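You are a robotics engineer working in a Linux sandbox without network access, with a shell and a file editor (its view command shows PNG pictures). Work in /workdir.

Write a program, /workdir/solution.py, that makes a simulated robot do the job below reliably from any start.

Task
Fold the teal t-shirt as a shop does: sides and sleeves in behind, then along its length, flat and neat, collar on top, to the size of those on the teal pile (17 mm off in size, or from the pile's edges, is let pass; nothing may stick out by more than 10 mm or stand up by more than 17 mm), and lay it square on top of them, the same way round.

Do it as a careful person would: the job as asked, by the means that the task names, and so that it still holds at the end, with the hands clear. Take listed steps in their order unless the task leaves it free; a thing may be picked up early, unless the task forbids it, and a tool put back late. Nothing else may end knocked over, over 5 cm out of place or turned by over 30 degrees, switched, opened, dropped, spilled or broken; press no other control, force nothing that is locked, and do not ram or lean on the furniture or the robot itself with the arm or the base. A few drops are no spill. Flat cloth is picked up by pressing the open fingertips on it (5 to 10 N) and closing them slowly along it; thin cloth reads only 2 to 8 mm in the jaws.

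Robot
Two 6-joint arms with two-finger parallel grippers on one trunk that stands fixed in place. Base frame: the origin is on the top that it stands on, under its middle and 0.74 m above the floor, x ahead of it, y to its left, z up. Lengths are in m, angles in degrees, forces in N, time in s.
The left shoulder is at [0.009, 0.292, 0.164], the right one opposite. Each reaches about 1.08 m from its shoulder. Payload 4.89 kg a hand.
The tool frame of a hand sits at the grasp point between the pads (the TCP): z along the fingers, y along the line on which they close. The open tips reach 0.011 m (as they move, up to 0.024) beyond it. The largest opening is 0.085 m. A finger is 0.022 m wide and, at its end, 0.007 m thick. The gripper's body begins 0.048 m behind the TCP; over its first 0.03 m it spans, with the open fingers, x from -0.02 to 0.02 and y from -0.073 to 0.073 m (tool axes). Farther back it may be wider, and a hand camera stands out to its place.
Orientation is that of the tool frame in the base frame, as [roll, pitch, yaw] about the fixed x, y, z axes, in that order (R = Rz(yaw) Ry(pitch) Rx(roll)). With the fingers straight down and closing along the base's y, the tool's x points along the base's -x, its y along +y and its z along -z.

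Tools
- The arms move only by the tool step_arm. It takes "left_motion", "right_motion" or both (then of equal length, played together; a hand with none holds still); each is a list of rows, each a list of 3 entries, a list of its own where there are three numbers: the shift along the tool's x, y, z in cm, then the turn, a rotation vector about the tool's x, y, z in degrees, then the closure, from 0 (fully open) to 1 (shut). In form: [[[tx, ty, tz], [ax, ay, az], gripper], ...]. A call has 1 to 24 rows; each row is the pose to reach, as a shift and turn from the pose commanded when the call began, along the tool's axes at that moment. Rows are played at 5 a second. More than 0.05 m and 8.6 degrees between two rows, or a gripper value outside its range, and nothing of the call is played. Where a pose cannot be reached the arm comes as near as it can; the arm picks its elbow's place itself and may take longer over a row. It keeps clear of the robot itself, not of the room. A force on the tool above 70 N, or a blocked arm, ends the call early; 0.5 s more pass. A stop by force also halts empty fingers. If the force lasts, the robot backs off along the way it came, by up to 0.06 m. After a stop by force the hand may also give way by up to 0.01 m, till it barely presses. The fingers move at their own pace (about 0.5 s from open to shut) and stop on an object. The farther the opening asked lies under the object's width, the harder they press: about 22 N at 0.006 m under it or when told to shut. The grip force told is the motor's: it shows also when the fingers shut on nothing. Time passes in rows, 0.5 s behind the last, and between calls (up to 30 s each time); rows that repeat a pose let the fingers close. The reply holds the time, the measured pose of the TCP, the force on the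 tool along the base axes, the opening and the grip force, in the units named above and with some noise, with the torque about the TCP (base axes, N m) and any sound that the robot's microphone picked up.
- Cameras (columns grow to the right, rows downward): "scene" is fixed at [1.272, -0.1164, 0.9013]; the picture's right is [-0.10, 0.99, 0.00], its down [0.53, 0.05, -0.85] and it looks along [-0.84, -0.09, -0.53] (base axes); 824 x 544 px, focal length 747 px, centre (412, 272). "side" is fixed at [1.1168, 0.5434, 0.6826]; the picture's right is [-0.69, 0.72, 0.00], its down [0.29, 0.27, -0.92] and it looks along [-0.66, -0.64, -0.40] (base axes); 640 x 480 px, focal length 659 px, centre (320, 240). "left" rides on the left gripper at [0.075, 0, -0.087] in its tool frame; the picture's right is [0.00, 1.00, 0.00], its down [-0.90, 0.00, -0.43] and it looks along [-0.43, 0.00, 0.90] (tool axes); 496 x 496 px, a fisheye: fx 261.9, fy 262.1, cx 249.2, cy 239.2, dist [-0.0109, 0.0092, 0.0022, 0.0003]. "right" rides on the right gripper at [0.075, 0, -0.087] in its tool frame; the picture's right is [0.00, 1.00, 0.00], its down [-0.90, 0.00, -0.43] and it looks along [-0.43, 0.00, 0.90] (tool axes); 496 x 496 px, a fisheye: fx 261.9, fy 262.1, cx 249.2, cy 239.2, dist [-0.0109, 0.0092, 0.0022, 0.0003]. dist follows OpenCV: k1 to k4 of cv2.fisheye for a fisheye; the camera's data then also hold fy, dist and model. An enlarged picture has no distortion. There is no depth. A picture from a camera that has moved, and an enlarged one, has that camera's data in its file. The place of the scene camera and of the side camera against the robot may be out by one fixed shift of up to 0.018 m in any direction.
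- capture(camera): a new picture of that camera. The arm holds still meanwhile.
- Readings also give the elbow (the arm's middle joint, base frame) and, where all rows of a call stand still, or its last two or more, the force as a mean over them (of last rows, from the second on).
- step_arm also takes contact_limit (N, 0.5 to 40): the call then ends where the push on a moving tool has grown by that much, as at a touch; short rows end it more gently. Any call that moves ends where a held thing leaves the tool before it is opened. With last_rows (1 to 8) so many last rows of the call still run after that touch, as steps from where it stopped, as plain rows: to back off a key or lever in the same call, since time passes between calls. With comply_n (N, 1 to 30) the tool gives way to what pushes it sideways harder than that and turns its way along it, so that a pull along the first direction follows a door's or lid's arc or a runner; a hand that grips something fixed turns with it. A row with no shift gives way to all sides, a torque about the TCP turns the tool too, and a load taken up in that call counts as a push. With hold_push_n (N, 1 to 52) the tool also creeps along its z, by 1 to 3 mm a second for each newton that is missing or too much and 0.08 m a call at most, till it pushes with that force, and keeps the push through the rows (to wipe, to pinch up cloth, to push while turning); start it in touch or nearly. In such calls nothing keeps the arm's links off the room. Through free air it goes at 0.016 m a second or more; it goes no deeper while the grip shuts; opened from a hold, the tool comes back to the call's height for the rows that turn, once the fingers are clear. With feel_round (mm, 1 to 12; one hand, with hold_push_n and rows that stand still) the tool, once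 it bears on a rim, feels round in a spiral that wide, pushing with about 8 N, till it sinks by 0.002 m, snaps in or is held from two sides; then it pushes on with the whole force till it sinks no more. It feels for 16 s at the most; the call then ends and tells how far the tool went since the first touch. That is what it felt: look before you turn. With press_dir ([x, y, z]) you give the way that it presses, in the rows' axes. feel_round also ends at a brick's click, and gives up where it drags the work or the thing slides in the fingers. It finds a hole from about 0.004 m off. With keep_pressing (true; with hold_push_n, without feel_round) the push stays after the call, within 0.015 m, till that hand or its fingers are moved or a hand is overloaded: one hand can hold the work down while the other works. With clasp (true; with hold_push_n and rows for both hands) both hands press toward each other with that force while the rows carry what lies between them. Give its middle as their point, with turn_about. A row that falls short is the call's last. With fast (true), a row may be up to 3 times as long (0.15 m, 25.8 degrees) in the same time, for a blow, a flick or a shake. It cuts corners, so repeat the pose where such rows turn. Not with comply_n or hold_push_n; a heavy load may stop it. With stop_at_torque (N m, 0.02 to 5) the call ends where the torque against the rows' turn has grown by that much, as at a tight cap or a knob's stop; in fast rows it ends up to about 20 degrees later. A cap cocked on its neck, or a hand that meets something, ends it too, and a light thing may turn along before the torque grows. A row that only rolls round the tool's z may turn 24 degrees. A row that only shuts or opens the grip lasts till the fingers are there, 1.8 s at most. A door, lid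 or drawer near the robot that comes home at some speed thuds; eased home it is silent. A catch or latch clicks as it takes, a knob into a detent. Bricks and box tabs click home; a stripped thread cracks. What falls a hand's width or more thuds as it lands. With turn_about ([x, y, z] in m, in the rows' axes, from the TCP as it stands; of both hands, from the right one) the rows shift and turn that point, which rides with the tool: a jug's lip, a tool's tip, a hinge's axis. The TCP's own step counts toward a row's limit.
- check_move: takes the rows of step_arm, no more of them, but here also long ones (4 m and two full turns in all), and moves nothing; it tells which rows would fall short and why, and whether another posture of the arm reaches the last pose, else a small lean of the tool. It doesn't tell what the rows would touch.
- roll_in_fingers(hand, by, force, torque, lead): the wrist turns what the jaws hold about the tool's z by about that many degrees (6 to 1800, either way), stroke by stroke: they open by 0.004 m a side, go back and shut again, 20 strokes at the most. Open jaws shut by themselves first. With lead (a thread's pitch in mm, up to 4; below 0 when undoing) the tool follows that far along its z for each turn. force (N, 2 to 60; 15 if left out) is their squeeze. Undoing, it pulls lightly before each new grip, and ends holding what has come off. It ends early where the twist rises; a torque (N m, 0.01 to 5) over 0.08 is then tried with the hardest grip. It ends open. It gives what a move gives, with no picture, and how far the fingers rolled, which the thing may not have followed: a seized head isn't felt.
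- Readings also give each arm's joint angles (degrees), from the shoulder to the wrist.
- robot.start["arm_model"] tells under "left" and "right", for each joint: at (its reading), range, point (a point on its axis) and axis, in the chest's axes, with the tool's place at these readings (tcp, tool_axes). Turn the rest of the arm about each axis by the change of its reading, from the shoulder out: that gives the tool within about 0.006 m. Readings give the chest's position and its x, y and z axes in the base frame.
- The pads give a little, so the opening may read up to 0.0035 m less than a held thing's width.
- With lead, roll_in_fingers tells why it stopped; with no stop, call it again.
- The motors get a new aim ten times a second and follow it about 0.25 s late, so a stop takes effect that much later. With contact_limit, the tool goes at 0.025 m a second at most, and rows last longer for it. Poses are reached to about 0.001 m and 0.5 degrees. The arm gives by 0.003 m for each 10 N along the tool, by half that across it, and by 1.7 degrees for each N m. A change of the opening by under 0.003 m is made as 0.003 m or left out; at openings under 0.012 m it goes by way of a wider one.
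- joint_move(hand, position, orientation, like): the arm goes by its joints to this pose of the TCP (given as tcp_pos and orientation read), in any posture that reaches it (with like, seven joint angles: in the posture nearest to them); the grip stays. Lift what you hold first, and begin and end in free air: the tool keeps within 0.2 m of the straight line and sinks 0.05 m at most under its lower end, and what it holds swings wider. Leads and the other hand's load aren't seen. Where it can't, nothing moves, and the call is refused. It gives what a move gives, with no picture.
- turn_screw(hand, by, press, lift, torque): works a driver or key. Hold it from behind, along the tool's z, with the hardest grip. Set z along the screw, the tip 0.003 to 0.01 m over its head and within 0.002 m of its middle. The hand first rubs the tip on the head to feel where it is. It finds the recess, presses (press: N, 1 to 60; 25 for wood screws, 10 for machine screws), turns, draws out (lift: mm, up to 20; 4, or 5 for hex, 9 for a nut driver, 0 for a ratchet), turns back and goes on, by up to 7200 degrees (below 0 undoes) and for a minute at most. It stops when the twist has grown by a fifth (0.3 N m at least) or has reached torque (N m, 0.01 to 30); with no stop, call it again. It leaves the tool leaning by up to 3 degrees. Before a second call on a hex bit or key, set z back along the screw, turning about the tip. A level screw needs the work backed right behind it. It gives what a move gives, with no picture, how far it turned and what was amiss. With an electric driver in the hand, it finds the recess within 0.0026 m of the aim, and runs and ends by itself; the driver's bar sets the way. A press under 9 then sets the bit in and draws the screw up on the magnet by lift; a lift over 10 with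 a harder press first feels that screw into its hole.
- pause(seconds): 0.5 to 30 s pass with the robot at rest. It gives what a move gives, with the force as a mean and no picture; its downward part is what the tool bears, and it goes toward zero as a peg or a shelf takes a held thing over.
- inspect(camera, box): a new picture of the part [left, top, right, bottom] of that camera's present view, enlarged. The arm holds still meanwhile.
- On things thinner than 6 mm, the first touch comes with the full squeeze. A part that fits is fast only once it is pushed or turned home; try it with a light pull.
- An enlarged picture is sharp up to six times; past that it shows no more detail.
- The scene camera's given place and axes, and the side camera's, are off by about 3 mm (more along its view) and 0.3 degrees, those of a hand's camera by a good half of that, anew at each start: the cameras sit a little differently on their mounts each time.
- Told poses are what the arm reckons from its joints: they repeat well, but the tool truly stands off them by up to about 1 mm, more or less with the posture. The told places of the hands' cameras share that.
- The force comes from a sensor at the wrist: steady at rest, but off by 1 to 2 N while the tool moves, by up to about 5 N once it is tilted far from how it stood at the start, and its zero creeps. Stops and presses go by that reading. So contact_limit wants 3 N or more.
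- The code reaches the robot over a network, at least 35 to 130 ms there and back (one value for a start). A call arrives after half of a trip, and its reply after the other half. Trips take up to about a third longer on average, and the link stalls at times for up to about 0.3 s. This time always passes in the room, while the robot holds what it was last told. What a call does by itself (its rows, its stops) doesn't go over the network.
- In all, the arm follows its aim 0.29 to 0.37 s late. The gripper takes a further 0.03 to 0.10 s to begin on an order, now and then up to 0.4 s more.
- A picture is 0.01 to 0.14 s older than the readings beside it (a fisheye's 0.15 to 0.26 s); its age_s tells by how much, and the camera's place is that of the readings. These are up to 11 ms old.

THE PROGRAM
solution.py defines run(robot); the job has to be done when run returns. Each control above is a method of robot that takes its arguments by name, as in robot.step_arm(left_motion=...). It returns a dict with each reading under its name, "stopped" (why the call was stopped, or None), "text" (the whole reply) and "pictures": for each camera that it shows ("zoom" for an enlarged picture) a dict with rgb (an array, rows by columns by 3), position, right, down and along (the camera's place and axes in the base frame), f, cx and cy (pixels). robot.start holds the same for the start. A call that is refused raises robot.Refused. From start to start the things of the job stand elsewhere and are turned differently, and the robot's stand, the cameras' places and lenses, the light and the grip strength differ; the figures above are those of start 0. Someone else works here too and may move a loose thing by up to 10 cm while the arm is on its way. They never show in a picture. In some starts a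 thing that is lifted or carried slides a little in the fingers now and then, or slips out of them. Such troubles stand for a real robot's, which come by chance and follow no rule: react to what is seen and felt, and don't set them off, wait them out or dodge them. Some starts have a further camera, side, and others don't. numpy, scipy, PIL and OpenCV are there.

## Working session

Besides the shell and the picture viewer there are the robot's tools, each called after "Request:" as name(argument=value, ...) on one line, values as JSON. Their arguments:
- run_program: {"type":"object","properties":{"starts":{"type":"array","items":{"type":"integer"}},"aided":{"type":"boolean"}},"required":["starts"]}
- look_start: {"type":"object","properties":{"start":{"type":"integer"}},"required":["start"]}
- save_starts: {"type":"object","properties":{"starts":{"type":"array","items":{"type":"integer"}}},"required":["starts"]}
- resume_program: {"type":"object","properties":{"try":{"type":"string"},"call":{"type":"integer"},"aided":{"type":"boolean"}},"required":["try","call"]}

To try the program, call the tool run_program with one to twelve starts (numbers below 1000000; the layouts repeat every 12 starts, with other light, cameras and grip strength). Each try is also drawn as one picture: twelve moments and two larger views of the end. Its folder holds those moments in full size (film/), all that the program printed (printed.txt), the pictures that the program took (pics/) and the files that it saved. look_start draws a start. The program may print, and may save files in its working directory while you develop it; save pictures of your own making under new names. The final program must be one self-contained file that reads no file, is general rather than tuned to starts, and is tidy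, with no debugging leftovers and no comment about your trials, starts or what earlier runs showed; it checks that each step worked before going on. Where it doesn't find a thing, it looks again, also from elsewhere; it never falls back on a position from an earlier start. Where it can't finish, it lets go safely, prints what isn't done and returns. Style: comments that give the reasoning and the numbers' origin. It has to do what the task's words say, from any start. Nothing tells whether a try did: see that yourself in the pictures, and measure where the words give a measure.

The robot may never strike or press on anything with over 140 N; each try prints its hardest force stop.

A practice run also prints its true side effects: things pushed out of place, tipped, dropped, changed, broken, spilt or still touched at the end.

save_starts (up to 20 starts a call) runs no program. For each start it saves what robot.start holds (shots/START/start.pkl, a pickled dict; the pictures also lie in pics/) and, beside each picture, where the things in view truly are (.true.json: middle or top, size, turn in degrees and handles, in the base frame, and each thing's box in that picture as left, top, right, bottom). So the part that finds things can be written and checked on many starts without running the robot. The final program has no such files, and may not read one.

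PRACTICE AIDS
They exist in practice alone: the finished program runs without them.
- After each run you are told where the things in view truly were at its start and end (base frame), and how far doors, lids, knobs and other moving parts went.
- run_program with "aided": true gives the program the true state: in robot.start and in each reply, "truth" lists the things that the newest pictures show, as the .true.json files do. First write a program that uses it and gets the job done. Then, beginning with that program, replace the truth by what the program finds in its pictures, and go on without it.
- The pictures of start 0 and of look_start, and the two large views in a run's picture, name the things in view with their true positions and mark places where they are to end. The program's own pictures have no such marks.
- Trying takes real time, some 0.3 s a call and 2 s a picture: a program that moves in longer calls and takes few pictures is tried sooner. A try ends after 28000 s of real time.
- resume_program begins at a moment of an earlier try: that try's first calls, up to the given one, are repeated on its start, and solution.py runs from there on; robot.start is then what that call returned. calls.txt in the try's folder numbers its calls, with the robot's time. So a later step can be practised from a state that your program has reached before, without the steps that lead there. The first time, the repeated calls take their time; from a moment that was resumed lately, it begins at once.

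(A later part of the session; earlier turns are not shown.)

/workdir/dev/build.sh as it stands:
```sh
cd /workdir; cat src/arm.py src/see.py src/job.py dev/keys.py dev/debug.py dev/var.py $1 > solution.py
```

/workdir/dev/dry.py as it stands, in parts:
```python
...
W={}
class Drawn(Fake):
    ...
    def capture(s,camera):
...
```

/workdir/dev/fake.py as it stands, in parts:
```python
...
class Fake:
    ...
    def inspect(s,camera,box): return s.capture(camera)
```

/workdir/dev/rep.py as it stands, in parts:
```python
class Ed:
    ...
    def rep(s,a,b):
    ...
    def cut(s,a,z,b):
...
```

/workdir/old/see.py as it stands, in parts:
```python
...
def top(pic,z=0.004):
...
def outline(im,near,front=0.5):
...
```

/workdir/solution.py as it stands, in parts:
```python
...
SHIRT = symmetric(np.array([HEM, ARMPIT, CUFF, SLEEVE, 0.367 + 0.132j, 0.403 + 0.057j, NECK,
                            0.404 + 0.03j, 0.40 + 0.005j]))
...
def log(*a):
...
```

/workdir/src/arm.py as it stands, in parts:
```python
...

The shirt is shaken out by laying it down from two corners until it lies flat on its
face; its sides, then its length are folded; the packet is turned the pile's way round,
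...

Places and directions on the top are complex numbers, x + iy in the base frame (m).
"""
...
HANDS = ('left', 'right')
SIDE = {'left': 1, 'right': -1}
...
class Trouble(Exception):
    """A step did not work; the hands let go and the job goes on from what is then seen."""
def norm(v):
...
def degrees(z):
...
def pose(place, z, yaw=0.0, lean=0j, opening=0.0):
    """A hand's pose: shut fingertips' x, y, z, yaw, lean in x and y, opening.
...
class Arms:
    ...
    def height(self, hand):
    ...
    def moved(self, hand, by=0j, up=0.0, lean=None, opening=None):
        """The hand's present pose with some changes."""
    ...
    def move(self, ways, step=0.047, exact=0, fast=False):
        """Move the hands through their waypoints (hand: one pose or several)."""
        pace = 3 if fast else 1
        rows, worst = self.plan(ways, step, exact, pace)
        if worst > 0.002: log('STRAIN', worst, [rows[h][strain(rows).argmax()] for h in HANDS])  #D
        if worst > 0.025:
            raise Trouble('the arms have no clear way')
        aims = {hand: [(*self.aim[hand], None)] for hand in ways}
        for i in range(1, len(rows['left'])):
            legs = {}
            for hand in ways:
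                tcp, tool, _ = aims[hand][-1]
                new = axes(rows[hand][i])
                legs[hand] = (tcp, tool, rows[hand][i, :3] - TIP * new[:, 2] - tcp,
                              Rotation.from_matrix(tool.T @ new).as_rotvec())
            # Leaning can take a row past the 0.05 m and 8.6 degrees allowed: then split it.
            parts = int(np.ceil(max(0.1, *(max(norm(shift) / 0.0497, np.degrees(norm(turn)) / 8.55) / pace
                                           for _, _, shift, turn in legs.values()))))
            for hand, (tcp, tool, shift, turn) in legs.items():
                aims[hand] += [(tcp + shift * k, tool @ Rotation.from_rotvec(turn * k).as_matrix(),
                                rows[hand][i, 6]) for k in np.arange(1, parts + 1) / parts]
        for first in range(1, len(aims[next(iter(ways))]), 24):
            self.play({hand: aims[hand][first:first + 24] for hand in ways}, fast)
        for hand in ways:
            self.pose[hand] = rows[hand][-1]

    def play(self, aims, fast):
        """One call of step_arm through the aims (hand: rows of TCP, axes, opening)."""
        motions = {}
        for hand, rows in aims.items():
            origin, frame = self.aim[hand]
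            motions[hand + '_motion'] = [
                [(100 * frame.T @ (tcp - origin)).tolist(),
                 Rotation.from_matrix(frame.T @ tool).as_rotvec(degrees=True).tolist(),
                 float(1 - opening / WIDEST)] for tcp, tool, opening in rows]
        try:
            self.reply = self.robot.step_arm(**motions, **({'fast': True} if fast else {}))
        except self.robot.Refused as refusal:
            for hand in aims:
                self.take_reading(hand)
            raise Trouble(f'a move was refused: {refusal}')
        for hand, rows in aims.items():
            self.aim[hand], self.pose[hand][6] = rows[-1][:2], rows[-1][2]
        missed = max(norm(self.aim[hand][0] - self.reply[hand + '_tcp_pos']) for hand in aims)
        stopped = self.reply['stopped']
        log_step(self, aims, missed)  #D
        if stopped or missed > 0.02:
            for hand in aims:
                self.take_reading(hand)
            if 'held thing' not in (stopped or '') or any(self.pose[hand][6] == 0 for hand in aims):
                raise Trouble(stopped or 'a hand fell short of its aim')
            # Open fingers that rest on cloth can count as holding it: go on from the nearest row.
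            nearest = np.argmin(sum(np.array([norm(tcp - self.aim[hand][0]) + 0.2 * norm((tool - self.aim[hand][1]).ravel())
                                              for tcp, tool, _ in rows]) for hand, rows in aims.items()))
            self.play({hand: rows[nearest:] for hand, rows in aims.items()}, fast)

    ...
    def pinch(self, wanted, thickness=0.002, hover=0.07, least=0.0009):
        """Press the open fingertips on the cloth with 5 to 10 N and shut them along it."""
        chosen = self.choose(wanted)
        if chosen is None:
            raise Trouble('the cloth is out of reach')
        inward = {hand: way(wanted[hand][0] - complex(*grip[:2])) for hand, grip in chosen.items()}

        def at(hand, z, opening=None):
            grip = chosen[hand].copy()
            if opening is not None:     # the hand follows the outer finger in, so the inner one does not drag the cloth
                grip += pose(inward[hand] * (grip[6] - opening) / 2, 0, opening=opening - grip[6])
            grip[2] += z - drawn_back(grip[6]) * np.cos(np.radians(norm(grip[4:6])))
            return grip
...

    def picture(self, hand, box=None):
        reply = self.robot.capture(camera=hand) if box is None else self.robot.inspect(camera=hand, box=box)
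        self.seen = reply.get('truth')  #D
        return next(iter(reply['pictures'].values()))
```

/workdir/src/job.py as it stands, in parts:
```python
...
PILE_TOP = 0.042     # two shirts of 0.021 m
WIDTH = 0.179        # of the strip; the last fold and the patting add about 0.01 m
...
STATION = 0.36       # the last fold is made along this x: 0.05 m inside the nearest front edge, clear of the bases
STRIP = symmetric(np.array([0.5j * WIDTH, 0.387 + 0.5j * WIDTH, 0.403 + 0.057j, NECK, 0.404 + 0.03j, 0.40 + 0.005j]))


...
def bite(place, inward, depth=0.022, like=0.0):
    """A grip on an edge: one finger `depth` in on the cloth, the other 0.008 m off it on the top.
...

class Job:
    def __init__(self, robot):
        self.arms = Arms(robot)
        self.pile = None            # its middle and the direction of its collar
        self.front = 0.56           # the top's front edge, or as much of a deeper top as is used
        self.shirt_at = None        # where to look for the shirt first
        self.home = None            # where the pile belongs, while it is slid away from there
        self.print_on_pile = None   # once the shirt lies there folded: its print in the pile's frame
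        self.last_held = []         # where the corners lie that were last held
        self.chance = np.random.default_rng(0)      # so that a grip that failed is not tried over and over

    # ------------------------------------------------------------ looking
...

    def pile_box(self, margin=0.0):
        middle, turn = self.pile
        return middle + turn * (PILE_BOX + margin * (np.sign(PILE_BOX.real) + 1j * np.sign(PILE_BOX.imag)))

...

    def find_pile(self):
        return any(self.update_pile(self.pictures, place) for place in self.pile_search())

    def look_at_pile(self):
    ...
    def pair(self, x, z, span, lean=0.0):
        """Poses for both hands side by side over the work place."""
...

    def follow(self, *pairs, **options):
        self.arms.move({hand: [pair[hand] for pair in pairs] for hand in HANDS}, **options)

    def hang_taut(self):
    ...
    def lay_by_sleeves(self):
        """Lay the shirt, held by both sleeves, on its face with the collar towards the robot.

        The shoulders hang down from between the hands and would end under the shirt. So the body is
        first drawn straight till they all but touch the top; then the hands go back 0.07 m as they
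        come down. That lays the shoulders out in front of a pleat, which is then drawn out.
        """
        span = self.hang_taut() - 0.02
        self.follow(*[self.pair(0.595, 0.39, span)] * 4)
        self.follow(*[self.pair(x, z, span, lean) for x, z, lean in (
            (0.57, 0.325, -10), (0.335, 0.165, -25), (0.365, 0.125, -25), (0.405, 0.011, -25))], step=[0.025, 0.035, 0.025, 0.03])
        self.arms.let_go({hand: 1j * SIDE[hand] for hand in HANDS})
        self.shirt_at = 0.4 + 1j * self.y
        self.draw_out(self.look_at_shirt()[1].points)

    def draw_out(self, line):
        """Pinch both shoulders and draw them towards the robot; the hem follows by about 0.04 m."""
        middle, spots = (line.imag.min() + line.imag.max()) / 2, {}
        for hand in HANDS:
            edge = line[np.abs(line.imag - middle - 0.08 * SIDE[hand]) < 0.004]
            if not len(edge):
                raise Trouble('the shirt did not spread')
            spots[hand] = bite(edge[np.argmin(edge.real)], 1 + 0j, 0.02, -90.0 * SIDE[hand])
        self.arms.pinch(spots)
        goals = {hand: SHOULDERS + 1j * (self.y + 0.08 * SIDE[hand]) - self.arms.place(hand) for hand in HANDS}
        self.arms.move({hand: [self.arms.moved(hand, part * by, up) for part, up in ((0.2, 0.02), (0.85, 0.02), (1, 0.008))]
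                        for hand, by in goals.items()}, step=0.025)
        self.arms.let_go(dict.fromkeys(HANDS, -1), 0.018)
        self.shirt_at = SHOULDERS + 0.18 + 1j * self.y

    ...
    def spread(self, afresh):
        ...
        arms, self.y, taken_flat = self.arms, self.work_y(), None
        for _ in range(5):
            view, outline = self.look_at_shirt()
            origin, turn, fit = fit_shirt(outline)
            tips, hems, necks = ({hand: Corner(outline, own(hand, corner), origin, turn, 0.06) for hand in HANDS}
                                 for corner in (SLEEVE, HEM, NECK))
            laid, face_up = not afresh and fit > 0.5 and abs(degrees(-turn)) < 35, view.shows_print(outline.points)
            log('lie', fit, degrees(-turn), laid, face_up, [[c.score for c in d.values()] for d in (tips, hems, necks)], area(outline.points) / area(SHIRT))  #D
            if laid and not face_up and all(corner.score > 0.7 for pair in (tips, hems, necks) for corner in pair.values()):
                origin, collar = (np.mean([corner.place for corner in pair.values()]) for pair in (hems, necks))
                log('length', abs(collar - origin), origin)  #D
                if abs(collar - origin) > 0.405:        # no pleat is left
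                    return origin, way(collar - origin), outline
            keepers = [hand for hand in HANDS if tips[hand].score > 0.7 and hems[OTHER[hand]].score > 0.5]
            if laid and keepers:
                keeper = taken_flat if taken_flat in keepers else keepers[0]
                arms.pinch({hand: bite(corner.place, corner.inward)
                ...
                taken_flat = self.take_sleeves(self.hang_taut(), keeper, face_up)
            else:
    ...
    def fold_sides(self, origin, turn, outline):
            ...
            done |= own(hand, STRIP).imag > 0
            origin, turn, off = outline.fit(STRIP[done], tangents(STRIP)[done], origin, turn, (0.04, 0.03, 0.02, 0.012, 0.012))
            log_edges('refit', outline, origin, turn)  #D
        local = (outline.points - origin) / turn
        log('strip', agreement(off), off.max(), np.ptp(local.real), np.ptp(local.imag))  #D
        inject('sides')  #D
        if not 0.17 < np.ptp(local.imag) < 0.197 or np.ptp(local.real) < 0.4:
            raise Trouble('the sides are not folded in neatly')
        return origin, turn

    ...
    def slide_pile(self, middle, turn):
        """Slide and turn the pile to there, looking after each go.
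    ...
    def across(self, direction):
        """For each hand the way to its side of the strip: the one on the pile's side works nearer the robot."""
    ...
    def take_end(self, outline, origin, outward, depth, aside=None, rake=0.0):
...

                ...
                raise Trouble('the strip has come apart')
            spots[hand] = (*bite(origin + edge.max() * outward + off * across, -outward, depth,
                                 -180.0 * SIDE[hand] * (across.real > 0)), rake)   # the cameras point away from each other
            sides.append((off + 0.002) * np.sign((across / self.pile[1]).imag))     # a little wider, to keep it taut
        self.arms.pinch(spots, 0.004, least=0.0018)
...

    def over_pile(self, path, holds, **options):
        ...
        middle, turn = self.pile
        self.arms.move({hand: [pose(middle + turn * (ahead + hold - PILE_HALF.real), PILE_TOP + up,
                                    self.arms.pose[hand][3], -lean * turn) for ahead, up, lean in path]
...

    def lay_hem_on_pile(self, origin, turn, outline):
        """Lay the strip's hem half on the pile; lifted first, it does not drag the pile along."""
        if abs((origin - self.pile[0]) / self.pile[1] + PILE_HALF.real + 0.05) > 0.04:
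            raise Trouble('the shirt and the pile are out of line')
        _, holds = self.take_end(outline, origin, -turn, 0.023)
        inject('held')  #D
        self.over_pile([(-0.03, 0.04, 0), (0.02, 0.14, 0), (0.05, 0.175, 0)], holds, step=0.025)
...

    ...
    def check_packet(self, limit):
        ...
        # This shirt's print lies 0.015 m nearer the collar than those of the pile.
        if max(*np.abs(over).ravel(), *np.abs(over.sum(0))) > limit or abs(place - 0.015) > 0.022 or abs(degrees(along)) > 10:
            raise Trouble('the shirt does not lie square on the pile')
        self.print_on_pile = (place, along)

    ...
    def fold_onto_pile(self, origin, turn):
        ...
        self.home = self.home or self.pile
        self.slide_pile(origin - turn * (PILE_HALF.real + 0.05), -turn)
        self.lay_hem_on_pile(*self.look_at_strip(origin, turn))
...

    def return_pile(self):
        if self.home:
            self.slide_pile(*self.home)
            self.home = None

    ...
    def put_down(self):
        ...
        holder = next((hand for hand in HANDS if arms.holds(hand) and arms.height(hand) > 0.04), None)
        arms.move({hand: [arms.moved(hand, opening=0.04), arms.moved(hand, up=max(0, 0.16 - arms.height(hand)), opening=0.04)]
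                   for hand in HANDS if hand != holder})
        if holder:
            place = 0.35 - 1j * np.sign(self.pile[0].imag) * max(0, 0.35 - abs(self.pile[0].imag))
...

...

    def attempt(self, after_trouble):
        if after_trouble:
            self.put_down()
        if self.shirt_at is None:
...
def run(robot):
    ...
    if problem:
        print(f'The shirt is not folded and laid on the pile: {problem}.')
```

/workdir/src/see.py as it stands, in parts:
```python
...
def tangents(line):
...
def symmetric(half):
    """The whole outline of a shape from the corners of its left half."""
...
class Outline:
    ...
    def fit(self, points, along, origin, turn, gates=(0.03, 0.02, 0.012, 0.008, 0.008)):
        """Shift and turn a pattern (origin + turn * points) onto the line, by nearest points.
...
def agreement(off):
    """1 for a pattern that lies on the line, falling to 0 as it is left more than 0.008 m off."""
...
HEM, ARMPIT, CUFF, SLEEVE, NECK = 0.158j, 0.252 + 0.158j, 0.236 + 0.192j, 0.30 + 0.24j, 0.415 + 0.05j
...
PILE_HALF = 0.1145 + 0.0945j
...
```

```bash
cd /workdir && ls runs/043_start214; for d in runs/043*; do echo == $d; f=$(find $d -name log.txt | head -1); grep -E "^(packet|beyond|HEIGHT|FINAL|length|strip|TROUBLE|reach|END)" $f | cut -c1-210; done
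```

```text
calls.txt
film
film.png
h15.jpg
log.txt
pics
printed.txt
s14.jpg
s15.jpg
s18.jpg
s19.jpg
solution.py
v01.jpg
v02.jpg
v03.jpg
v04.jpg
v05.jpg
v06.jpg
v07.jpg
v08.jpg
v09.jpg
v10.jpg
v11.jpg
v12.jpg
v13.jpg
v16.jpg
v17.jpg
== runs/043_start205
length 0.421 0.512+0.099j
strip 0.793 0.017 0.438 0.185
beyond 0.226 0.977 -0.225+0.027j -3.197
TROUBLE the hem half does not lie right on the pile 359.1
length 0.430 0.521+0.120j
strip 0.737 0.021 0.438 0.180
beyond 0.236 0.955 -0.236+0.013j -3.772
reach 0.194 (0.007+0.070j -0.007-0.070j)
HEIGHT 0.068 (0.072)
FINAL top 0.072 corners (0.098+0.087j -0.111+0.098j -0.112-0.087j 0.113-0.072j) own (0.071+0.041j 0.069-0.023j 0.040+0.006j -0.005-0.033j) pile moved -0.000+0.000j
packet 0.015+0.001j 1.350 over ((0.003 0.002) (-0.004 -0.006)) larger (-0.001 -0.004)
FINAL top 0.072 corners (-0.112-0.087j 0.113-0.072j 0.098+0.086j -0.110+0.098j) own (0.072+0.040j 0.069-0.024j 0.041+0.005j -0.005-0.033j) pile moved -0.003-0.002j
packet 0.015+0.001j 1.350 over ((0.003 0.002) (-0.004 -0.007)) larger (-0.001 -0.005)
END None 852.6
== runs/043_start214
TROUBLE no sleeve came to lie flat 49.8
length 0.427 0.512+0.131j
strip 0.780 0.016 0.437 0.183
beyond 0.237 0.982 -0.238+0.005j -0.267
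reach 0.195 (0.002+0.070j -0.002-0.070j)
HEIGHT 0.076 (0.076)
FINAL top 0.076 corners (0.107+0.089j -0.108+0.096j -0.105-0.087j 0.107-0.079j) own (0.055+0.040j 0.066-0.031j 0.014+0.027j 0.013-0.035j) pile moved 0.002-0.004j
packet 0.019+0.009j -1.723 over ((0.006 0.002) (-0.001 -0.005)) larger (0.005 -0.003)
FINAL top 0.074 corners (-0.111+0.093j -0.105-0.090j 0.107-0.078j 0.104+0.090j) own (0.054+0.040j 0.066-0.031j 0.014+0.025j 0.014-0.036j) pile moved 0.000-0.005j
packet 0.019+0.009j -1.723 over ((0.007 0.001) (-0.002 -0.005)) larger (0.005 -0.004)
END None 328.6
== runs/043_start215
length 0.422 0.501+0.056j
strip 0.821 0.017 0.439 0.182
beyond 0.237 0.989 -0.236+0.009j -3.121
reach 0.193 (0.000+0.070j -0.000-0.070j)
HEIGHT 0.071 (0.074)
FINAL top 0.074 corners (0.084+0.093j -0.111+0.103j -0.120-0.082j 0.095-0.087j) own (0.067+0.027j 0.053-0.023j 0.023-0.024j -0.022-0.022j) pile moved 0.001-0.003j
packet 0.005+0.013j 1.189 over ((-0.005 0.006) (0.003 -0.003)) larger (-0.003 0.003)
FINAL top 0.073 corners (-0.122-0.080j 0.092-0.088j 0.109+0.065j -0.111+0.104j) own (0.067+0.026j 0.052-0.022j 0.023-0.024j -0.023-0.020j) pile moved -0.003-0.002j
packet 0.005+0.013j 1.189 over ((-0.007 0.007) (0.002 -0.004)) larger (-0.005 0.003)
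END None 294.6
== runs/043_start216
length 0.436 0.525+0.133j
strip 0.715 0.019 0.442 0.179
beyond 0.233 0.977 -0.234+0.011j -0.293
reach 0.191 (0.004+0.070j -0.004-0.070j)
HEIGHT 0.069 (0.075)
FINAL top 0.075 corners (0.073+0.097j -0.119+0.096j -0.105-0.076j 0.098-0.072j) own (0.072+0.036j 0.079-0.025j 0.006+0.068j -0.009-0.003j) pile moved 0.000-0.001j
packet -0.005+0.004j 1.125 over ((-0.010 0.001) (0.006 -0.008)) larger (-0.004 -0.007)
FINAL top 0.076 corners (-0.105-0.076j 0.096-0.073j 0.075+0.096j -0.120+0.098j) own (0.071+0.036j 0.078-0.025j 0.006+0.069j -0.009-0.002j) pile moved -0.001-0.006j
packet -0.005+0.004j 1.125 over ((-0.012 0.001) (0.004 -0.004)) larger (-0.008 -0.003)
END None 364.5
== runs/043_start217
TROUBLE stopped in row 4 (left hand): the held thing left the tool; the commanded pose is now the measured one 86.1
TROUBLE the cloth is out of reach 275.0
length 0.425 0.510+0.112j
strip 0.770 0.021 0.443 0.190
beyond 0.243 0.975 -0.238+0.007j -10.1
reach 0.184 (0.007+0.070j -0.007-0.070j)
HEIGHT 0.071 (0.076)
FINAL top 0.076 corners (0.080+0.091j -0.111+0.093j -0.109-0.088j 0.092-0.082j) own (0.079+0.037j 0.057-0.025j -0.017+0.043j 0.007-0.034j) pile moved 0.000-0.000j
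packet 0.004+0.009j -0.589 over ((-0.007 0.007) (0.003 -0.003)) larger (-0.004 0.004)
FINAL top 0.077 corners (-0.112+0.093j -0.109-0.088j 0.090-0.082j 0.080+0.091j) own (0.079+0.036j 0.056-0.025j -0.017+0.043j 0.007-0.033j) pile moved -0.001-0.002j
packet 0.004+0.009j -0.589 over ((-0.007 0.008) (0.003 -0.003)) larger (-0.004 0.005)
END None 684.1
== runs/043_start218
length 0.429 0.513+0.042j
strip 0.802 0.022 0.451 0.180
beyond 0.241 0.945 -0.234+0.009j -3.130
reach 0.194 (-0.004+0.070j 0.004-0.070j)
HEIGHT 0.074 (0.075)
FINAL top 0.075 corners (0.107+0.091j -0.104+0.097j -0.108-0.084j 0.092-0.089j) own (0.079+0.021j 0.059-0.019j 0.038-0.049j 0.005-0.048j) pile moved 0.001+0.000j
packet 0.019+0.019j 1.865 over ((0.008 0.000) (-0.004 0.005)) larger (0.004 0.006)
FINAL top 0.075 corners (-0.106-0.087j 0.094-0.087j 0.105+0.092j -0.106+0.096j) own (0.078+0.022j 0.059-0.019j 0.039-0.049j 0.007-0.050j) pile moved -0.002+0.002j
packet 0.019+0.019j 1.865 over ((0.007 0.001) (-0.004 0.004)) larger (0.003 0.005)
END None 316.2
== runs/043_start219
TROUBLE no sleeve came to lie flat 49.1
length 0.431 0.512-0.027j
strip 0.718 0.018 0.440 0.175
beyond 0.230 0.982 -0.231+0.006j 2.201
reach 0.190 (-0.002+0.070j 0.002-0.070j)
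HEIGHT 0.074 (0.076)
FINAL top 0.076 corners (-0.105+0.104j -0.107-0.075j 0.081-0.083j 0.100+0.093j) own (0.071+0.031j 0.082-0.028j 0.028-0.007j 0.016-0.034j) pile moved 0.001-0.004j
packet 0.011+0.008j -3.924 over ((0.000 0.003) (-0.004 -0.012)) larger (-0.004 -0.008)
FINAL top 0.076 corners (-0.106-0.076j 0.081-0.083j 0.101+0.093j -0.106+0.105j) own (0.071+0.032j 0.082-0.027j 0.029-0.006j 0.015-0.035j) pile moved 0.000-0.006j
packet 0.011+0.008j -3.924 over ((-0.001 0.004) (-0.004 -0.014)) larger (-0.004 -0.010)
FINAL top 0.074 corners (-0.105-0.076j 0.099-0.066j 0.102+0.092j -0.105+0.104j) own (0.072+0.031j 0.083-0.027j 0.028-0.006j 0.014-0.031j) pile moved 0.000-0.001j
packet 0.011+0.008j -3.924 over ((-0.001 0.004) (-0.004 -0.014)) larger (-0.004 -0.009)
END None 368.6
== runs/043_start220
length 0.429 0.503-0.014j
strip 0.767 0.019 0.442 0.182
beyond 0.242 0.949 -0.238-0.000j -1.643
reach 0.196 (0.010+0.070j -0.010-0.070j)
HEIGHT 0.074 (0.074)
FINAL top 0.074 corners (0.104+0.082j -0.109+0.092j -0.099-0.088j 0.123-0.075j) own (0.064+0.037j 0.069-0.027j 0.051+0.037j 0.018-0.026j) pile moved 0.002-0.001j
packet 0.022+0.005j 3.072 over ((0.014 0.001) (-0.003 -0.003)) larger (0.011 -0.002)
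TROUBLE the shirt does not lie square on the pile 445.1
TROUBLE no sleeve came to lie flat 609.9
length 0.424 0.512-0.003j
strip 0.784 0.020 0.439 0.185
beyond 0.234 0.977 -0.236+0.005j 3.303
reach 0.196 (0.000+0.070j -0.000-0.070j)
HEIGHT 0.073 (0.074)
FINAL top 0.074 corners (0.087+0.099j -0.117+0.092j -0.106-0.089j 0.100-0.071j) own (0.060+0.035j 0.071-0.018j -0.048-0.004j 0.048+0.044j) pile moved 0.002-0.000j
packet 0.010+0.003j 1.743 over ((-0.002 0.005) (0.001 -0.002)) larger (-0.001 0.003)
FINAL top 0.073 corners (-0.107-0.090j 0.100-0.072j 0.088+0.094j -0.116+0.092j) own (0.060+0.035j 0.070-0.018j -0.047-0.003j 0.050+0.042j) pile moved 0.005+0.003j
packet 0.010+0.003j 1.743 over ((-0.000 0.007) (0.004 -0.002)) larger (0.003 0.005)
FINAL top 0.073 corners (-0.106-0.090j 0.100-0.072j 0.088+0.096j -0.116+0.092j) own (0.060+0.035j 0.070-0.017j -0.047-0.002j 0.051+0.043j) pile moved 0.001+0.002j
packet 0.010+0.003j 1.743 over ((-0.001 0.006) (0.003 -0.002)) larger (0.002 0.005)
END None 943.6
== runs/043_start221
length 0.433 0.521-0.021j
strip 0.789 0.019 0.441 0.181
beyond 0.238 0.989 -0.242+0.005j 1.973
reach 0.197 (-0.001+0.070j 0.001-0.070j)
HEIGHT 0.071 (0.072)
FINAL top 0.072 corners (0.106+0.088j -0.107+0.103j -0.111-0.082j 0.104-0.076j) own (0.057+0.020j 0.068-0.034j -0.001+0.040j 0.012-0.040j) pile moved 0.001-0.002j
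packet 0.011+0.007j -1.850 over ((-0.000 0.007) (-0.000 -0.006)) larger (-0.001 0.001)
FINAL top 0.071 corners (-0.111-0.081j 0.103-0.077j 0.107+0.088j -0.106+0.103j) own (0.057+0.019j 0.067-0.034j -0.001+0.039j 0.012-0.039j) pile moved -0.003-0.002j
packet 0.011+0.007j -1.850 over ((-0.001 0.006) (-0.000 -0.006)) larger (-0.001 -0.000)
FINAL top 0.069 corners (-0.111-0.081j 0.104-0.077j 0.107+0.088j -0.106+0.103j) own (0.057+0.019j 0.068-0.033j -0.002+0.038j 0.012-0.039j) pile moved -0.003-0.002j
packet 0.011+0.007j -1.850 over ((-0.000 0.008) (0.000 -0.006)) larger (-0.000 0.002)
FINAL top 0.069 corners (-0.109-0.083j 0.105-0.077j 0.107+0.089j -0.106+0.101j) own (0.057+0.019j 0.069-0.033j -0.002+0.038j 0.014-0.040j) pile moved -0.003-0.002j
packet 0.011+0.007j -1.850 over ((0.000 0.007) (-0.000 -0.006)) larger (0.000 0.001)
END None 425.7
== runs/043_start222
length 0.408 0.487+0.099j
strip 0.787 0.018 0.430 0.185
beyond 0.227 0.902 -0.231+0.014j 0.250
reach 0.180 (-0.006+0.070j 0.006-0.070j)
HEIGHT 0.086 (0.087)
HEIGHT 0.086 (0.087)
TROUBLE the shirt does not lie flat on the pile 304.9
length 0.423 0.509+0.112j
strip 0.816 0.016 0.438 0.183
beyond 0.229 0.948 -0.228+0.022j 1.375
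reach 0.186 (0.005+0.070j -0.005-0.070j)
HEIGHT 0.069 (0.069)
FINAL top 0.069 corners (0.097+0.083j -0.101+0.107j -0.118-0.085j 0.089-0.079j) own (0.061+0.022j 0.071-0.033j -0.042+0.033j 0.017-0.053j) pile moved 0.004-0.003j
packet 0.012+0.006j -4.756 over ((-0.001 0.007) (0.000 -0.002)) larger (-0.001 0.005)
FINAL top 0.069 corners (-0.101+0.107j -0.117-0.083j 0.089-0.078j 0.107+0.071j) own (0.062+0.021j 0.071-0.032j -0.042+0.034j 0.017-0.053j) pile moved 0.001-0.002j
packet 0.012+0.006j -4.756 over ((-0.002 0.006) (-0.001 -0.003)) larger (-0.003 0.004)
END None 711.8
== runs/043_start223
length 0.426 0.514-0.003j
strip 0.734 0.017 0.436 0.185
beyond 0.237 0.948 -0.234+0.013j 1.113
reach 0.192 (0.007+0.070j -0.007-0.070j)
HEIGHT 0.072 (0.073)
FINAL top 0.073 corners (0.095+0.092j -0.112+0.095j -0.104-0.090j 0.110-0.058j) own (0.077+0.038j 0.053-0.005j -0.018+0.042j 0.017-0.051j) pile moved 0.001-0.000j
packet 0.019+0.008j 3.598 over ((0.003 0.002) (-0.004 -0.006)) larger (-0.001 -0.003)
FINAL top 0.076 corners (-0.110+0.095j -0.104-0.089j 0.123-0.043j 0.097+0.089j) own (0.076+0.036j 0.053-0.006j -0.016+0.041j 0.017-0.052j) pile moved 0.005+0.001j
packet 0.019+0.008j 3.598 over ((0.004 0.003) (-0.004 -0.006)) larger (-0.001 -0.003)
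FINAL top 0.075 corners (-0.112+0.094j -0.103-0.090j 0.109-0.056j 0.094+0.091j) own (0.075+0.036j 0.053-0.005j -0.019+0.041j 0.018-0.052j) pile moved 0.005-0.000j
packet 0.019+0.008j 3.598 over ((0.004 0.003) (-0.006 -0.006)) larger (-0.001 -0.003)
END None 465.2
== runs/043_start224
length 0.432 0.513+0.055j
strip 0.740 0.016 0.436 0.177
beyond 0.240 0.990 -0.241+0.003j -0.925
reach 0.200 (-0.000+0.070j 0.000-0.070j)
HEIGHT 0.069 (0.071)
FINAL top 0.071 corners (0.103+0.087j -0.117+0.088j -0.111-0.086j 0.101-0.075j) own (0.062+0.023j 0.060-0.017j -0.012+0.027j 0.013-0.047j) pile moved 0.004-0.003j
packet 0.013+0.005j 0.344 over ((0.005 -0.002) (-0.002 -0.001)) larger (0.003 -0.003)
FINAL top 0.071 corners (-0.109-0.086j 0.101-0.074j 0.103+0.088j -0.116+0.088j) own (0.063+0.022j 0.061-0.018j -0.011+0.027j 0.014-0.047j) pile moved 0.001-0.004j
packet 0.013+0.005j 0.344 over ((0.003 -0.002) (-0.002 -0.002)) larger (0.001 -0.004)
END None 382.6
```

```bash
cd /workdir && cp -r src old/src_043 && cat dev/rep.py && cat > dev/final.py <<'E'
import re
parts=[]
for n in ('arm','see','job'):
    t=''.join(l.rstrip()+'\n' for l in open(f'src/{n}.py') if not l.rstrip().endswith('#D'))
    parts.append(t.strip('\n'))
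open('solution.py','w').write('\n\n\n'.join(parts)+'\n')
E
python3 dev/final.py && awk 'length>120{print FILENAME":"FNR": "length}' solution.py; python3 -m pyflakes solution.py 2>&1 | head; wc solution.py; cat dev/dry.py | head -60
```

```text
class Ed:
    def __init__(s,f): s.f='/workdir/src/'+f; s.s=open(s.f).read()
    def rep(s,a,b):
        assert s.s.count(a)==1,(a,s.s.count(a)); s.s=s.s.replace(a,b); s.save()
    def cut(s,a,z,b):
        assert s.s.count(a)==1,(a,s.s.count(a)); i=s.s.index(a); j=s.s.index(z,i+1); s.s=s.s[:i]+b+s.s[j:]; s.save()
    def save(s): open(s.f,'w').write(s.s)
solution.py:332: 124
solution.py:949: 130
solution.py:964: 124
solution.py:1035: 124
solution.py:1087: 127
solution.py:1177: 123
solution.py:1238: 126
solution.py:1304: 126
python3.13: No module named pyflakes
 1374  9494 74532 solution.py
"""dry run of solution.py on a kinematic robot with drawn pictures (only to catch slips in the code)"""
import sys,os,time
os.makedirs('/workdir/tmp/dry',exist_ok=True); os.chdir('/workdir/tmp/dry')
exec(open('/workdir/solution.py').read()); exec(open('/workdir/dev/fake.py').read())
P=[(0.38,-0.281,90),(0.381,-0.301,95),(0.304,-0.369,90),(0.363,-0.465,88),(0.252,0.621,-94),(0.315,-0.534,83),(0.277,-0.248,119),(0.264,0.654,-84),(0.377,-0.329,82),(0.214,0.226,-74),(0.284,-0.27,107),(0.38,-0.338,80)]
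W={}
class Drawn(Fake):
    def step_arm(s,**k):
        R=Fake.step_arm(s,**k); span=R['left_tcp_pos'][1]-R['right_tcp_pos'][1]
        R['right_contact_force']=[0,max(0,span-0.465)*270,7. if R['right_tcp_pos'][2]<0.029+(W.get('zz',0)) else 0]
        R['left_contact_force']=[0,0,7. if R['left_tcp_pos'][2]<0.029+W.get('zz',0) else 0]
        for h in HANDS:
            if k.get(h+'_motion'): s.state[h+'_gripper_width']=R[h+'_gripper_width']=max(0.003,WIDEST*(1-k[h+'_motion'][-1][2]))
        return R
    def capture(s,camera):
        h=camera if camera in HANDS else 'left'
        R=Rot.from_euler('xyz',s.state[h+'_orientation'],degrees=True)
        p=dict(position=np.array(s.state[h+'_tcp_pos'])+R.apply([0.075,0,-0.087]),right=np.array([0,1.,0]),down=np.array([1.,0,0]),along=np.array([0,0,-1.]),f=330.,cx=400,cy=400)
        p['rgb']=im=np.full((800,800,3),170,np.uint8)
        def draw(poly,z,col):
            u,v,_=project(p,poly,z); cv2.fillPoly(im,[np.round(np.c_[u.ravel(),v.ravel()]*16).astype(np.int32)],col,shift=4)
        m,r=W['pile']; z=W['top']-0.003
        draw(m+r*PILE_BOX,z,(66,120,126)); draw(m+r*PIZZA,z,(200,150,80)); draw(m+r*PIZZA[PIZZA.real<-0.022],z,(220,200,90))
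        if W['shirt'] is not None: draw(W['shirt'],0.003,(66,120,126))
        return dict(pictures={camera:p})
def after(name,f):
    g=getattr(Job,name)
    def h(self,*a,**k):
        r=g(self,*a,**k); f(self,*a); return r
    setattr(Job,name,h)
_look=Job.look_at_shirt
def look2(self,*a,**k):
    if k.get('half')==0.17+0.2j:
        hp=self.arms.place(k['holder']); W['shirt']=hp+way(self.shirt_at-hp)*np.array([0.1+0.05j,0.3+0.06j,0.4,0.3-0.06j,0.1-0.05j])
    return _look(self,*a,**k)
Job.look_at_shirt=look2
def diag(self,span):
    l,r=(self.arms.place(h) for h in HANDS); t=way((r-l)/(HEM-np.conj(SLEEVE))); S=(l+r-t*(HEM+np.conj(SLEEVE)))/2+t*SHIRT; W['shirt']=S[S.real<l.real]
after('lay_outwards',diag)
def flat(self,*a): W['o']=SHOULDERS+0.41+1j*self.y; W['shirt']=W['o']-SHIRT; W['k']=0
after('draw_out',flat)
_lbs=Job.lay_by_sleeves
def lbs(self):
    W['shirt']=self.front+1j*self.work_y()-(np.minimum(SHIRT.real,np.maximum(0.16,SHIRT.real-0.13))+1j*SHIRT.imag); _lbs(self)
Job.lay_by_sleeves=lbs
after('get_bearings',lambda s:setattr(s,'front',0.51 if n in(5,6) else 0.56))
def roll(self,*a):
    W['k']+=1; S=SHIRT
    if W['k']==1: W['shirt']=W['o']-(S.real+1j*np.maximum(S.imag,-WIDTH/2))
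    if W['k']==2: W['shirt']=W['o']-STRIP
after('roll_over',roll)
_slide=Job.slide
def slide(self,tracks,force):
    t=next(iter(tracks.values())); height=t[0][2]; spot,end,angle=complex(*t[0][:2]),complex(*t[-1][:2]),t[-1][3]-t[0][3]
    W['zz']=height-0.023 if height>0.03 else 0
    _slide(self,tracks,force); W['zz']=0
    if height>0.03: W['pile']=(W['pile'][0]+end-spot,W['pile'][1]*heading(angle/1.05))
    else: W['shirt']=end+(W['shirt']-spot)*heading(angle)
    log('slid',[t[0] for t in tracks.values()],end,angle)
Job.slide=slide
```

```bash
cd /workdir && cat > tmp/ed.py <<'E'
exec(open('dev/rep.py').read())
a=Ed('arm.py'); j=Ed('job.py'); s=Ed('see.py')
a.cut('The shirt is shaken out by','Places and directions','''1. The shirt is hung from two corners and laid down again till each hand has a sleeve, and is
   then laid flat on its face.
2. Each side is folded in with its sleeve. That leaves a strip as wide as the pile.
3. A packet falls open when two grippers carry it, so the fold along the length is made on the
   pile: that is slid up to the strip's hem, the hem half is laid on it, and the collar half is
   brought over on top.
4. The shirt is patted flat and measured, and the pile is slid back to where it stood.

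Each step is checked by a hand camera or by feel. Where one has not worked, the hands let go, the
pile is cleared and put back, and the job begins again from what is then seen.

''')
a.rep('''            nearest = np.argmin(sum(np.array([norm(tcp - self.aim[hand][0]) + 0.2 * norm((tool - self.aim[hand][1]).ravel())
                                              for tcp, tool, _ in rows]) for hand, rows in aims.items()))
''','''            nearest = np.argmin(np.sum([
                [norm(tcp - self.aim[hand][0]) + 0.2 * norm((tool - self.aim[hand][1]).ravel())
                 for tcp, tool, _ in rows] for hand, rows in aims.items()], axis=0))
''')
a.rep('''        """Press the open fingertips on the cloth with 5 to 10 N and shut them along it."""''',
'''        """Press the open fingertips on the cloth with 5 to 10 N and shut them along it.

        Jaws that then read under `least` try again, a little wider and deeper.
        """''')
a.rep('''            if opening is not None:     # the hand follows the outer finger in, so the inner one does not drag the cloth''',
'''            if opening is not None:     # the hand follows the outer finger in, so that the inner one stays put''')
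a.rep('''    def picture(self, hand, box=None):
        reply = self.robot.capture(camera=hand) if box is None else self.robot.inspect(camera=hand, box=box)
''','''    def picture(self, hand, box=None):
        """A new picture from that hand's camera, or an enlarged one of the box."""
        try:
            reply = self.robot.capture(camera=hand) if box is None else self.robot.inspect(camera=hand, box=box)
        except self.robot.Refused as refusal:
            raise Trouble(f'a picture was refused: {refusal}')
''')
a.rep('''        """Move the hands through their waypoints (hand: one pose or several)."""''','''        """Move the hands through their waypoints (hand: one pose or several), 24 rows a call."""''')
a.rep('''        if worst > 0.025:
''','''        if worst > 0.025:       # more than the margins that the rods are drawn with
''')
j.rep('''STRIP = symmetric(np.array([0.5j * WIDTH, 0.387 + 0.5j * WIDTH, 0.403 + 0.057j, NECK, 0.404 + 0.03j, 0.40 + 0.005j]))
''','''ASIDE = -0.005j      # in the pile's frame; the strip is laid that far off, as the last fold swells to one side
STRIP = symmetric(np.array([0.5j * WIDTH, 0.387 + 0.5j * WIDTH, 0.403 + 0.057j, NECK, 0.404 + 0.03j, 0.40 + 0.005j]))
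''')
j.rep('''pose(middle + turn * (ahead + hold - PILE_HALF.real), PILE_TOP + up,''','''pose(middle + turn * (ahead + hold + ASIDE - PILE_HALF.real), PILE_TOP + up,''')
j.rep('''self.slide_pile(origin - turn * (PILE_HALF.real + 0.05), -turn)''','''self.slide_pile(origin - turn * (PILE_HALF.real + 0.05 - ASIDE), -turn)     # 0.05 m: room for a finger''')
j.rep('''                if abs(collar - origin) > 0.405:        # no pleat is left''','''                if abs(collar - origin) > NECK.real:        # the pattern's length: no pleat is left''')
j.rep('''        self.follow(*[self.pair(x, z, span, lean) for x, z, lean in (
            (0.57, 0.325, -10), (0.335, 0.165, -25), (0.365, 0.125, -25), (0.405, 0.011, -25))], step=[0.025, 0.035, 0.025, 0.03])
''','''        path = (0.57, 0.325, -10), (0.335, 0.165, -25), (0.365, 0.125, -25), (0.405, 0.011, -25)
        self.follow(*[self.pair(x, z, span, lean) for x, z, lean in path], step=[0.025, 0.035, 0.025, 0.03])
''')
j.rep('''        self.arms.move({hand: [self.arms.moved(hand, part * by, up) for part, up in ((0.2, 0.02), (0.85, 0.02), (1, 0.008))]
                        for hand, by in goals.items()}, step=0.025)
''','''        path = (0.2, 0.02), (0.85, 0.02), (1, 0.008)
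        self.arms.move({hand: [self.arms.moved(hand, part * by, up) for part, up in path]
                        for hand, by in goals.items()}, step=0.025)
''')
j.rep('''            if laid and not face_up and all(corner.score > 0.7 for pair in (tips, hems, necks) for corner in pair.values()):
''','''            if laid and not face_up and all(pair[hand].score > 0.7 for pair in (tips, hems, necks) for hand in HANDS):
''')
j.rep('''            origin, turn, off = outline.fit(STRIP[done], tangents(STRIP)[done], origin, turn, (0.04, 0.03, 0.02, 0.012, 0.012))
''','''            origin, turn, _ = outline.fit(STRIP[done], tangents(STRIP)[done], origin, turn,
                                          (0.04, 0.03, 0.02, 0.012, 0.012))
''')
j.rep('''        log('strip', agreement(off), off.max(), np.ptp(local.real), np.ptp(local.imag))  #D''','''        log('strip', np.ptp(local.real), np.ptp(local.imag))  #D''')
j.rep('''        if not 0.17 < np.ptp(local.imag) < 0.197 or np.ptp(local.real) < 0.4:
''','''        if not 0.17 < np.ptp(local.imag) < 0.197 or np.ptp(local.real) < 0.4:       # else it ends out of tolerance
''')
j.rep('''            spots[hand] = (*bite(origin + edge.max() * outward + off * across, -outward, depth,
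                                 -180.0 * SIDE[hand] * (across.real > 0)), rake)   # the cameras point away from each other
''','''            like = -180.0 * SIDE[hand] * (across.real > 0)          # the cameras point away from each other
            spots[hand] = (*bite(origin + edge.max() * outward + off * across, -outward, depth, like), rake)
''')
j.rep('''        if max(*np.abs(over).ravel(), *np.abs(over.sum(0))) > limit or abs(place - 0.015) > 0.022 or abs(degrees(along)) > 10:
''','''        if (max(*np.abs(over).ravel(), *np.abs(over.sum(0))) > limit
                or abs(place - 0.015) > 0.022 or abs(degrees(along)) > 10):
''')
j.rep('''        arms.move({hand: [arms.moved(hand, opening=0.04), arms.moved(hand, up=max(0, 0.16 - arms.height(hand)), opening=0.04)]
                   for hand in HANDS if hand != holder})
''','''        arms.move({hand: [arms.moved(hand, up=up, opening=0.04) for up in (0, max(0, 0.16 - arms.height(hand)))]
                   for hand in HANDS if hand != holder})
''')
j.rep('''        print(f'The shirt is not folded and laid on the pile: {problem}.')''','''        if not job.print_on_pile:
            print(f'The shirt is not folded and laid on the pile: {problem}.')
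        if job.home:
            print(f'The pile is not back in its place: {problem}.')''')
# docstrings for what had none
j.rep('''class Job:
    def __init__''','''class Job:
    """The steps of the job, and what is known about the shirt and the pile between them."""

    def __init__''')
j.rep('''    def pile_box(self, margin=0.0):
''','''    def pile_box(self, margin=0.0):
        """The pile's four corners, that much farther out."""
''')
j.rep('''    def find_pile(self):
''','''    def find_pile(self):
        """Take the bare pile's place from a close look; returns whether it was seen."""
''')
j.rep('''    def follow(self, *pairs, **options):
''','''    def follow(self, *pairs, **options):
        """Move both hands through such pairs; a repeated one lets the cloth stop swinging."""
''')
j.rep('''    def return_pile(self):
''','''    def return_pile(self):
        """Slide the pile back to where it stood."""
''')
j.rep('''    def attempt(self, after_trouble):
''','''    def attempt(self, after_trouble):
        """Do whatever is left of the job."""
''')
j.rep('''        """Lay the strip's hem half on the pile; lifted first, it does not drag the pile along."""''',
'''        """Lay the strip's hem half on the pile; lifted first, it does not drag the pile along.

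        The hem ends about 0.04 m short of the pile's far end: the collar half needs the rest of the
        strip's 0.43 m to cover the pile's 0.229 m and the bend.
        """''')
E
python3 tmp/ed.py && python3 dev/final.py && awk 'length>120{print FILENAME":"FNR": "length}' solution.py; python3 - <<'E'
import ast,builtins
src=open('/workdir/solution.py').read(); t=ast.parse(src)
names={n.id for n in ast.walk(t) if isinstance(n,ast.Name) and isinstance(n.ctx,ast.Load)}
attrs={n.attr for n in ast.walk(t) if isinstance(n,ast.Attribute) and isinstance(n.ctx,ast.Load)}
stored={n.id for n in ast.walk(t) if isinstance(n,ast.Name) and isinstance(n.ctx,ast.Store)}|{a.arg for n in ast.walk(t) if isinstance(n,ast.arguments) for a in n.args+n.kwonlyargs+[x for x in(n.vararg,n.kwarg) if x]}
defs={n.name for n in ast.walk(t) if isinstance(n,(ast.FunctionDef,ast.ClassDef))}
imp={(a.asname or a.name) for n in ast.walk(t) if isinstance(n,(ast.Import,ast.ImportFrom)) for a in n.names}
print('undefined',names-stored-defs-imp-set(dir(builtins)))
print('unused defs',defs-names-attrs,'unused imports',imp-names,'unused stored',stored-names)
print('unused attrs',{n.attr for n in ast.walk(t) if isinstance(n,ast.Attribute) and isinstance(n.ctx,ast.Store)}-attrs)
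for f in ast.walk(t):
    if isinstance(f,ast.FunctionDef):
        st={n.id for n in ast.walk(f) if isinstance(n,ast.Name) and isinstance(n.ctx,ast.Store)}|{a.arg for a in f.args.args}
        ld={n.id for n in ast.walk(f) if isinstance(n,ast.Name) and isinstance(n.ctx,ast.Load)}
        if st-ld-{'_','self'}: print(f.name,st-ld-{'_','self'})
E
sh dev/build.sh && python3 dev/dry.py 0 4 2>&1 | tail
```

```text
undefined {'trouble', 'refusal'}
unused defs {'__init__'} unused imports set() unused stored {'_', 'TURN'}
unused attrs set()
The shirt is not folded and laid on the pile: the shirt did not come to lie flat.
== 0 sim 678 cpu 20.0
TROUBLE the shirt did not come to lie flat 337.2
TROUBLE the shirt did not come to lie flat 676.6
The shirt is not folded and laid on the pile: the shirt did not come to lie flat.
== 4 sim 651 cpu 19.4
TROUBLE the shirt did not come to lie flat 321.6
TROUBLE the shirt did not come to lie flat 650.0
```

```bash
cd /workdir && for d in runs/03[3-9]* runs/04*; do f=$d/log.txt; [ -f $f ] && grep -E "^(length|HEIGHT|TROUBLE|packet)" $f | awk -v d=$d '/^length/{L=$2; if(L<0.421){getline n; print d, L, substr(n,1,90)}}'; done; cat runs/03[3-9]*/log.txt runs/04*/log.txt | grep -E "^length" | awk '{print $2}' | sort | uniq -c | tr '\n' ' '
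```

```text
runs/035_start29 0.411 TROUBLE INJECTED hem 253.0
runs/035_start32 0.418 TROUBLE the sides are not folded in neatly 651.2
runs/035_start33 0.417 HEIGHT 0.069 (0.073)
runs/042_start205 0.414 TROUBLE a side of the shirt does not lie flat 793.9
runs/042_start205 0.418 TROUBLE INJECTED hem 1074.2
runs/042_start208 0.419 HEIGHT 0.073 (0.073)
runs/043_start222 0.408 HEIGHT 0.086 (0.087)
      1 0.408       1 0.411       1 0.414       1 0.417       2 0.418       1 0.419       1 0.421       2 0.422       3 0.423       2 0.424       4 0.425       2 0.426       4 0.427       3 0.428       8 0.429       2 0.430       5 0.431       9 0.432       7 0.433       1 0.434       4 0.435       4 0.436       2 0.437       1 0.438       1 0.439 
```

```bash
cd /workdir && python3 - <<'E'
exec(open('dev/rep.py').read())
j=Ed('job.py')
j.rep('''> NECK.real:        # the pattern's length: no pleat is left''','''> 0.415:        # drawn out it measures 0.43 m; a pleat takes 0.02 m or more''')
t=open('dev/dry.py').read()
t=t.replace("W['shirt']=W['o']-SHIRT; W['k']=0","W['shirt']=W['o']-(SHIRT.real*1.02+1j*SHIRT.imag); W['k']=0")
open('dev/dry.py','w').write(t)
E
sh dev/build.sh && python3 dev/dry.py 0 4 9 2>&1 | tail; python3 dev/final.py; python3 -c "import solution; print(solution.run)"; grep -n -E "#D|log|inject|shots|V\[|truth|imwrite" solution.py; rm -rf __pycache__
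```

```text
slid ((0.380 -0.281 0.048 -27.3 0.000 0.000 0.085)) 0.365-0.114j 94.6
slid ((0.365 -0.114 0.062 67.4 0.000 0.000 0.085)) 0.380-0.281j -94.8
== 4 sim 227 cpu 8.0
slid ((0.140 -0.000 0.010 -25.0 -10.9 5.072 0.040) (0.485 -0.000 0.008 -65.0 0.000 0.000 0.040)) 0.360-0.435j 90.0
slid ((0.252 0.621 0.048 -69.3 0.000 0.000 0.085)) 0.355+0.114j 98.6
slid ((0.355 0.114 0.062 29.2 0.000 0.000 0.085)) 0.252+0.621j -98.4
== 9 sim 229 cpu 8.1
slid ((0.140 -0.160 0.014 -0.003 -34.0 0.002 0.040) (0.485 -0.160 0.008 -65.0 0.000 0.000 0.040)) 0.360-0.435j 90.0
slid ((0.214 0.226 0.052 -58.9 -12.4 20.6 0.085)) 0.355+0.114j 77.8
slid ((0.355 0.114 0.066 18.9 -22.7 -7.776 0.085)) 0.214+0.226j -77.8
<function run at 0x7f46fd8ac180>
514:        """Mark teal cloth and the print on it, by log ratios to green, which do not depend on brightness."""
516:        red, blue = np.log(level[..., 0] / level[..., 1]), np.log(level[..., 2] / level[..., 1])
556:        mask = cv2.morphologyEx(mask.astype(np.uint8), cv2.MORPH_CLOSE, np.ones((3, 3)))
557:        mask = cv2.morphologyEx(mask, cv2.MORPH_OPEN, np.ones((3, 3)))
```

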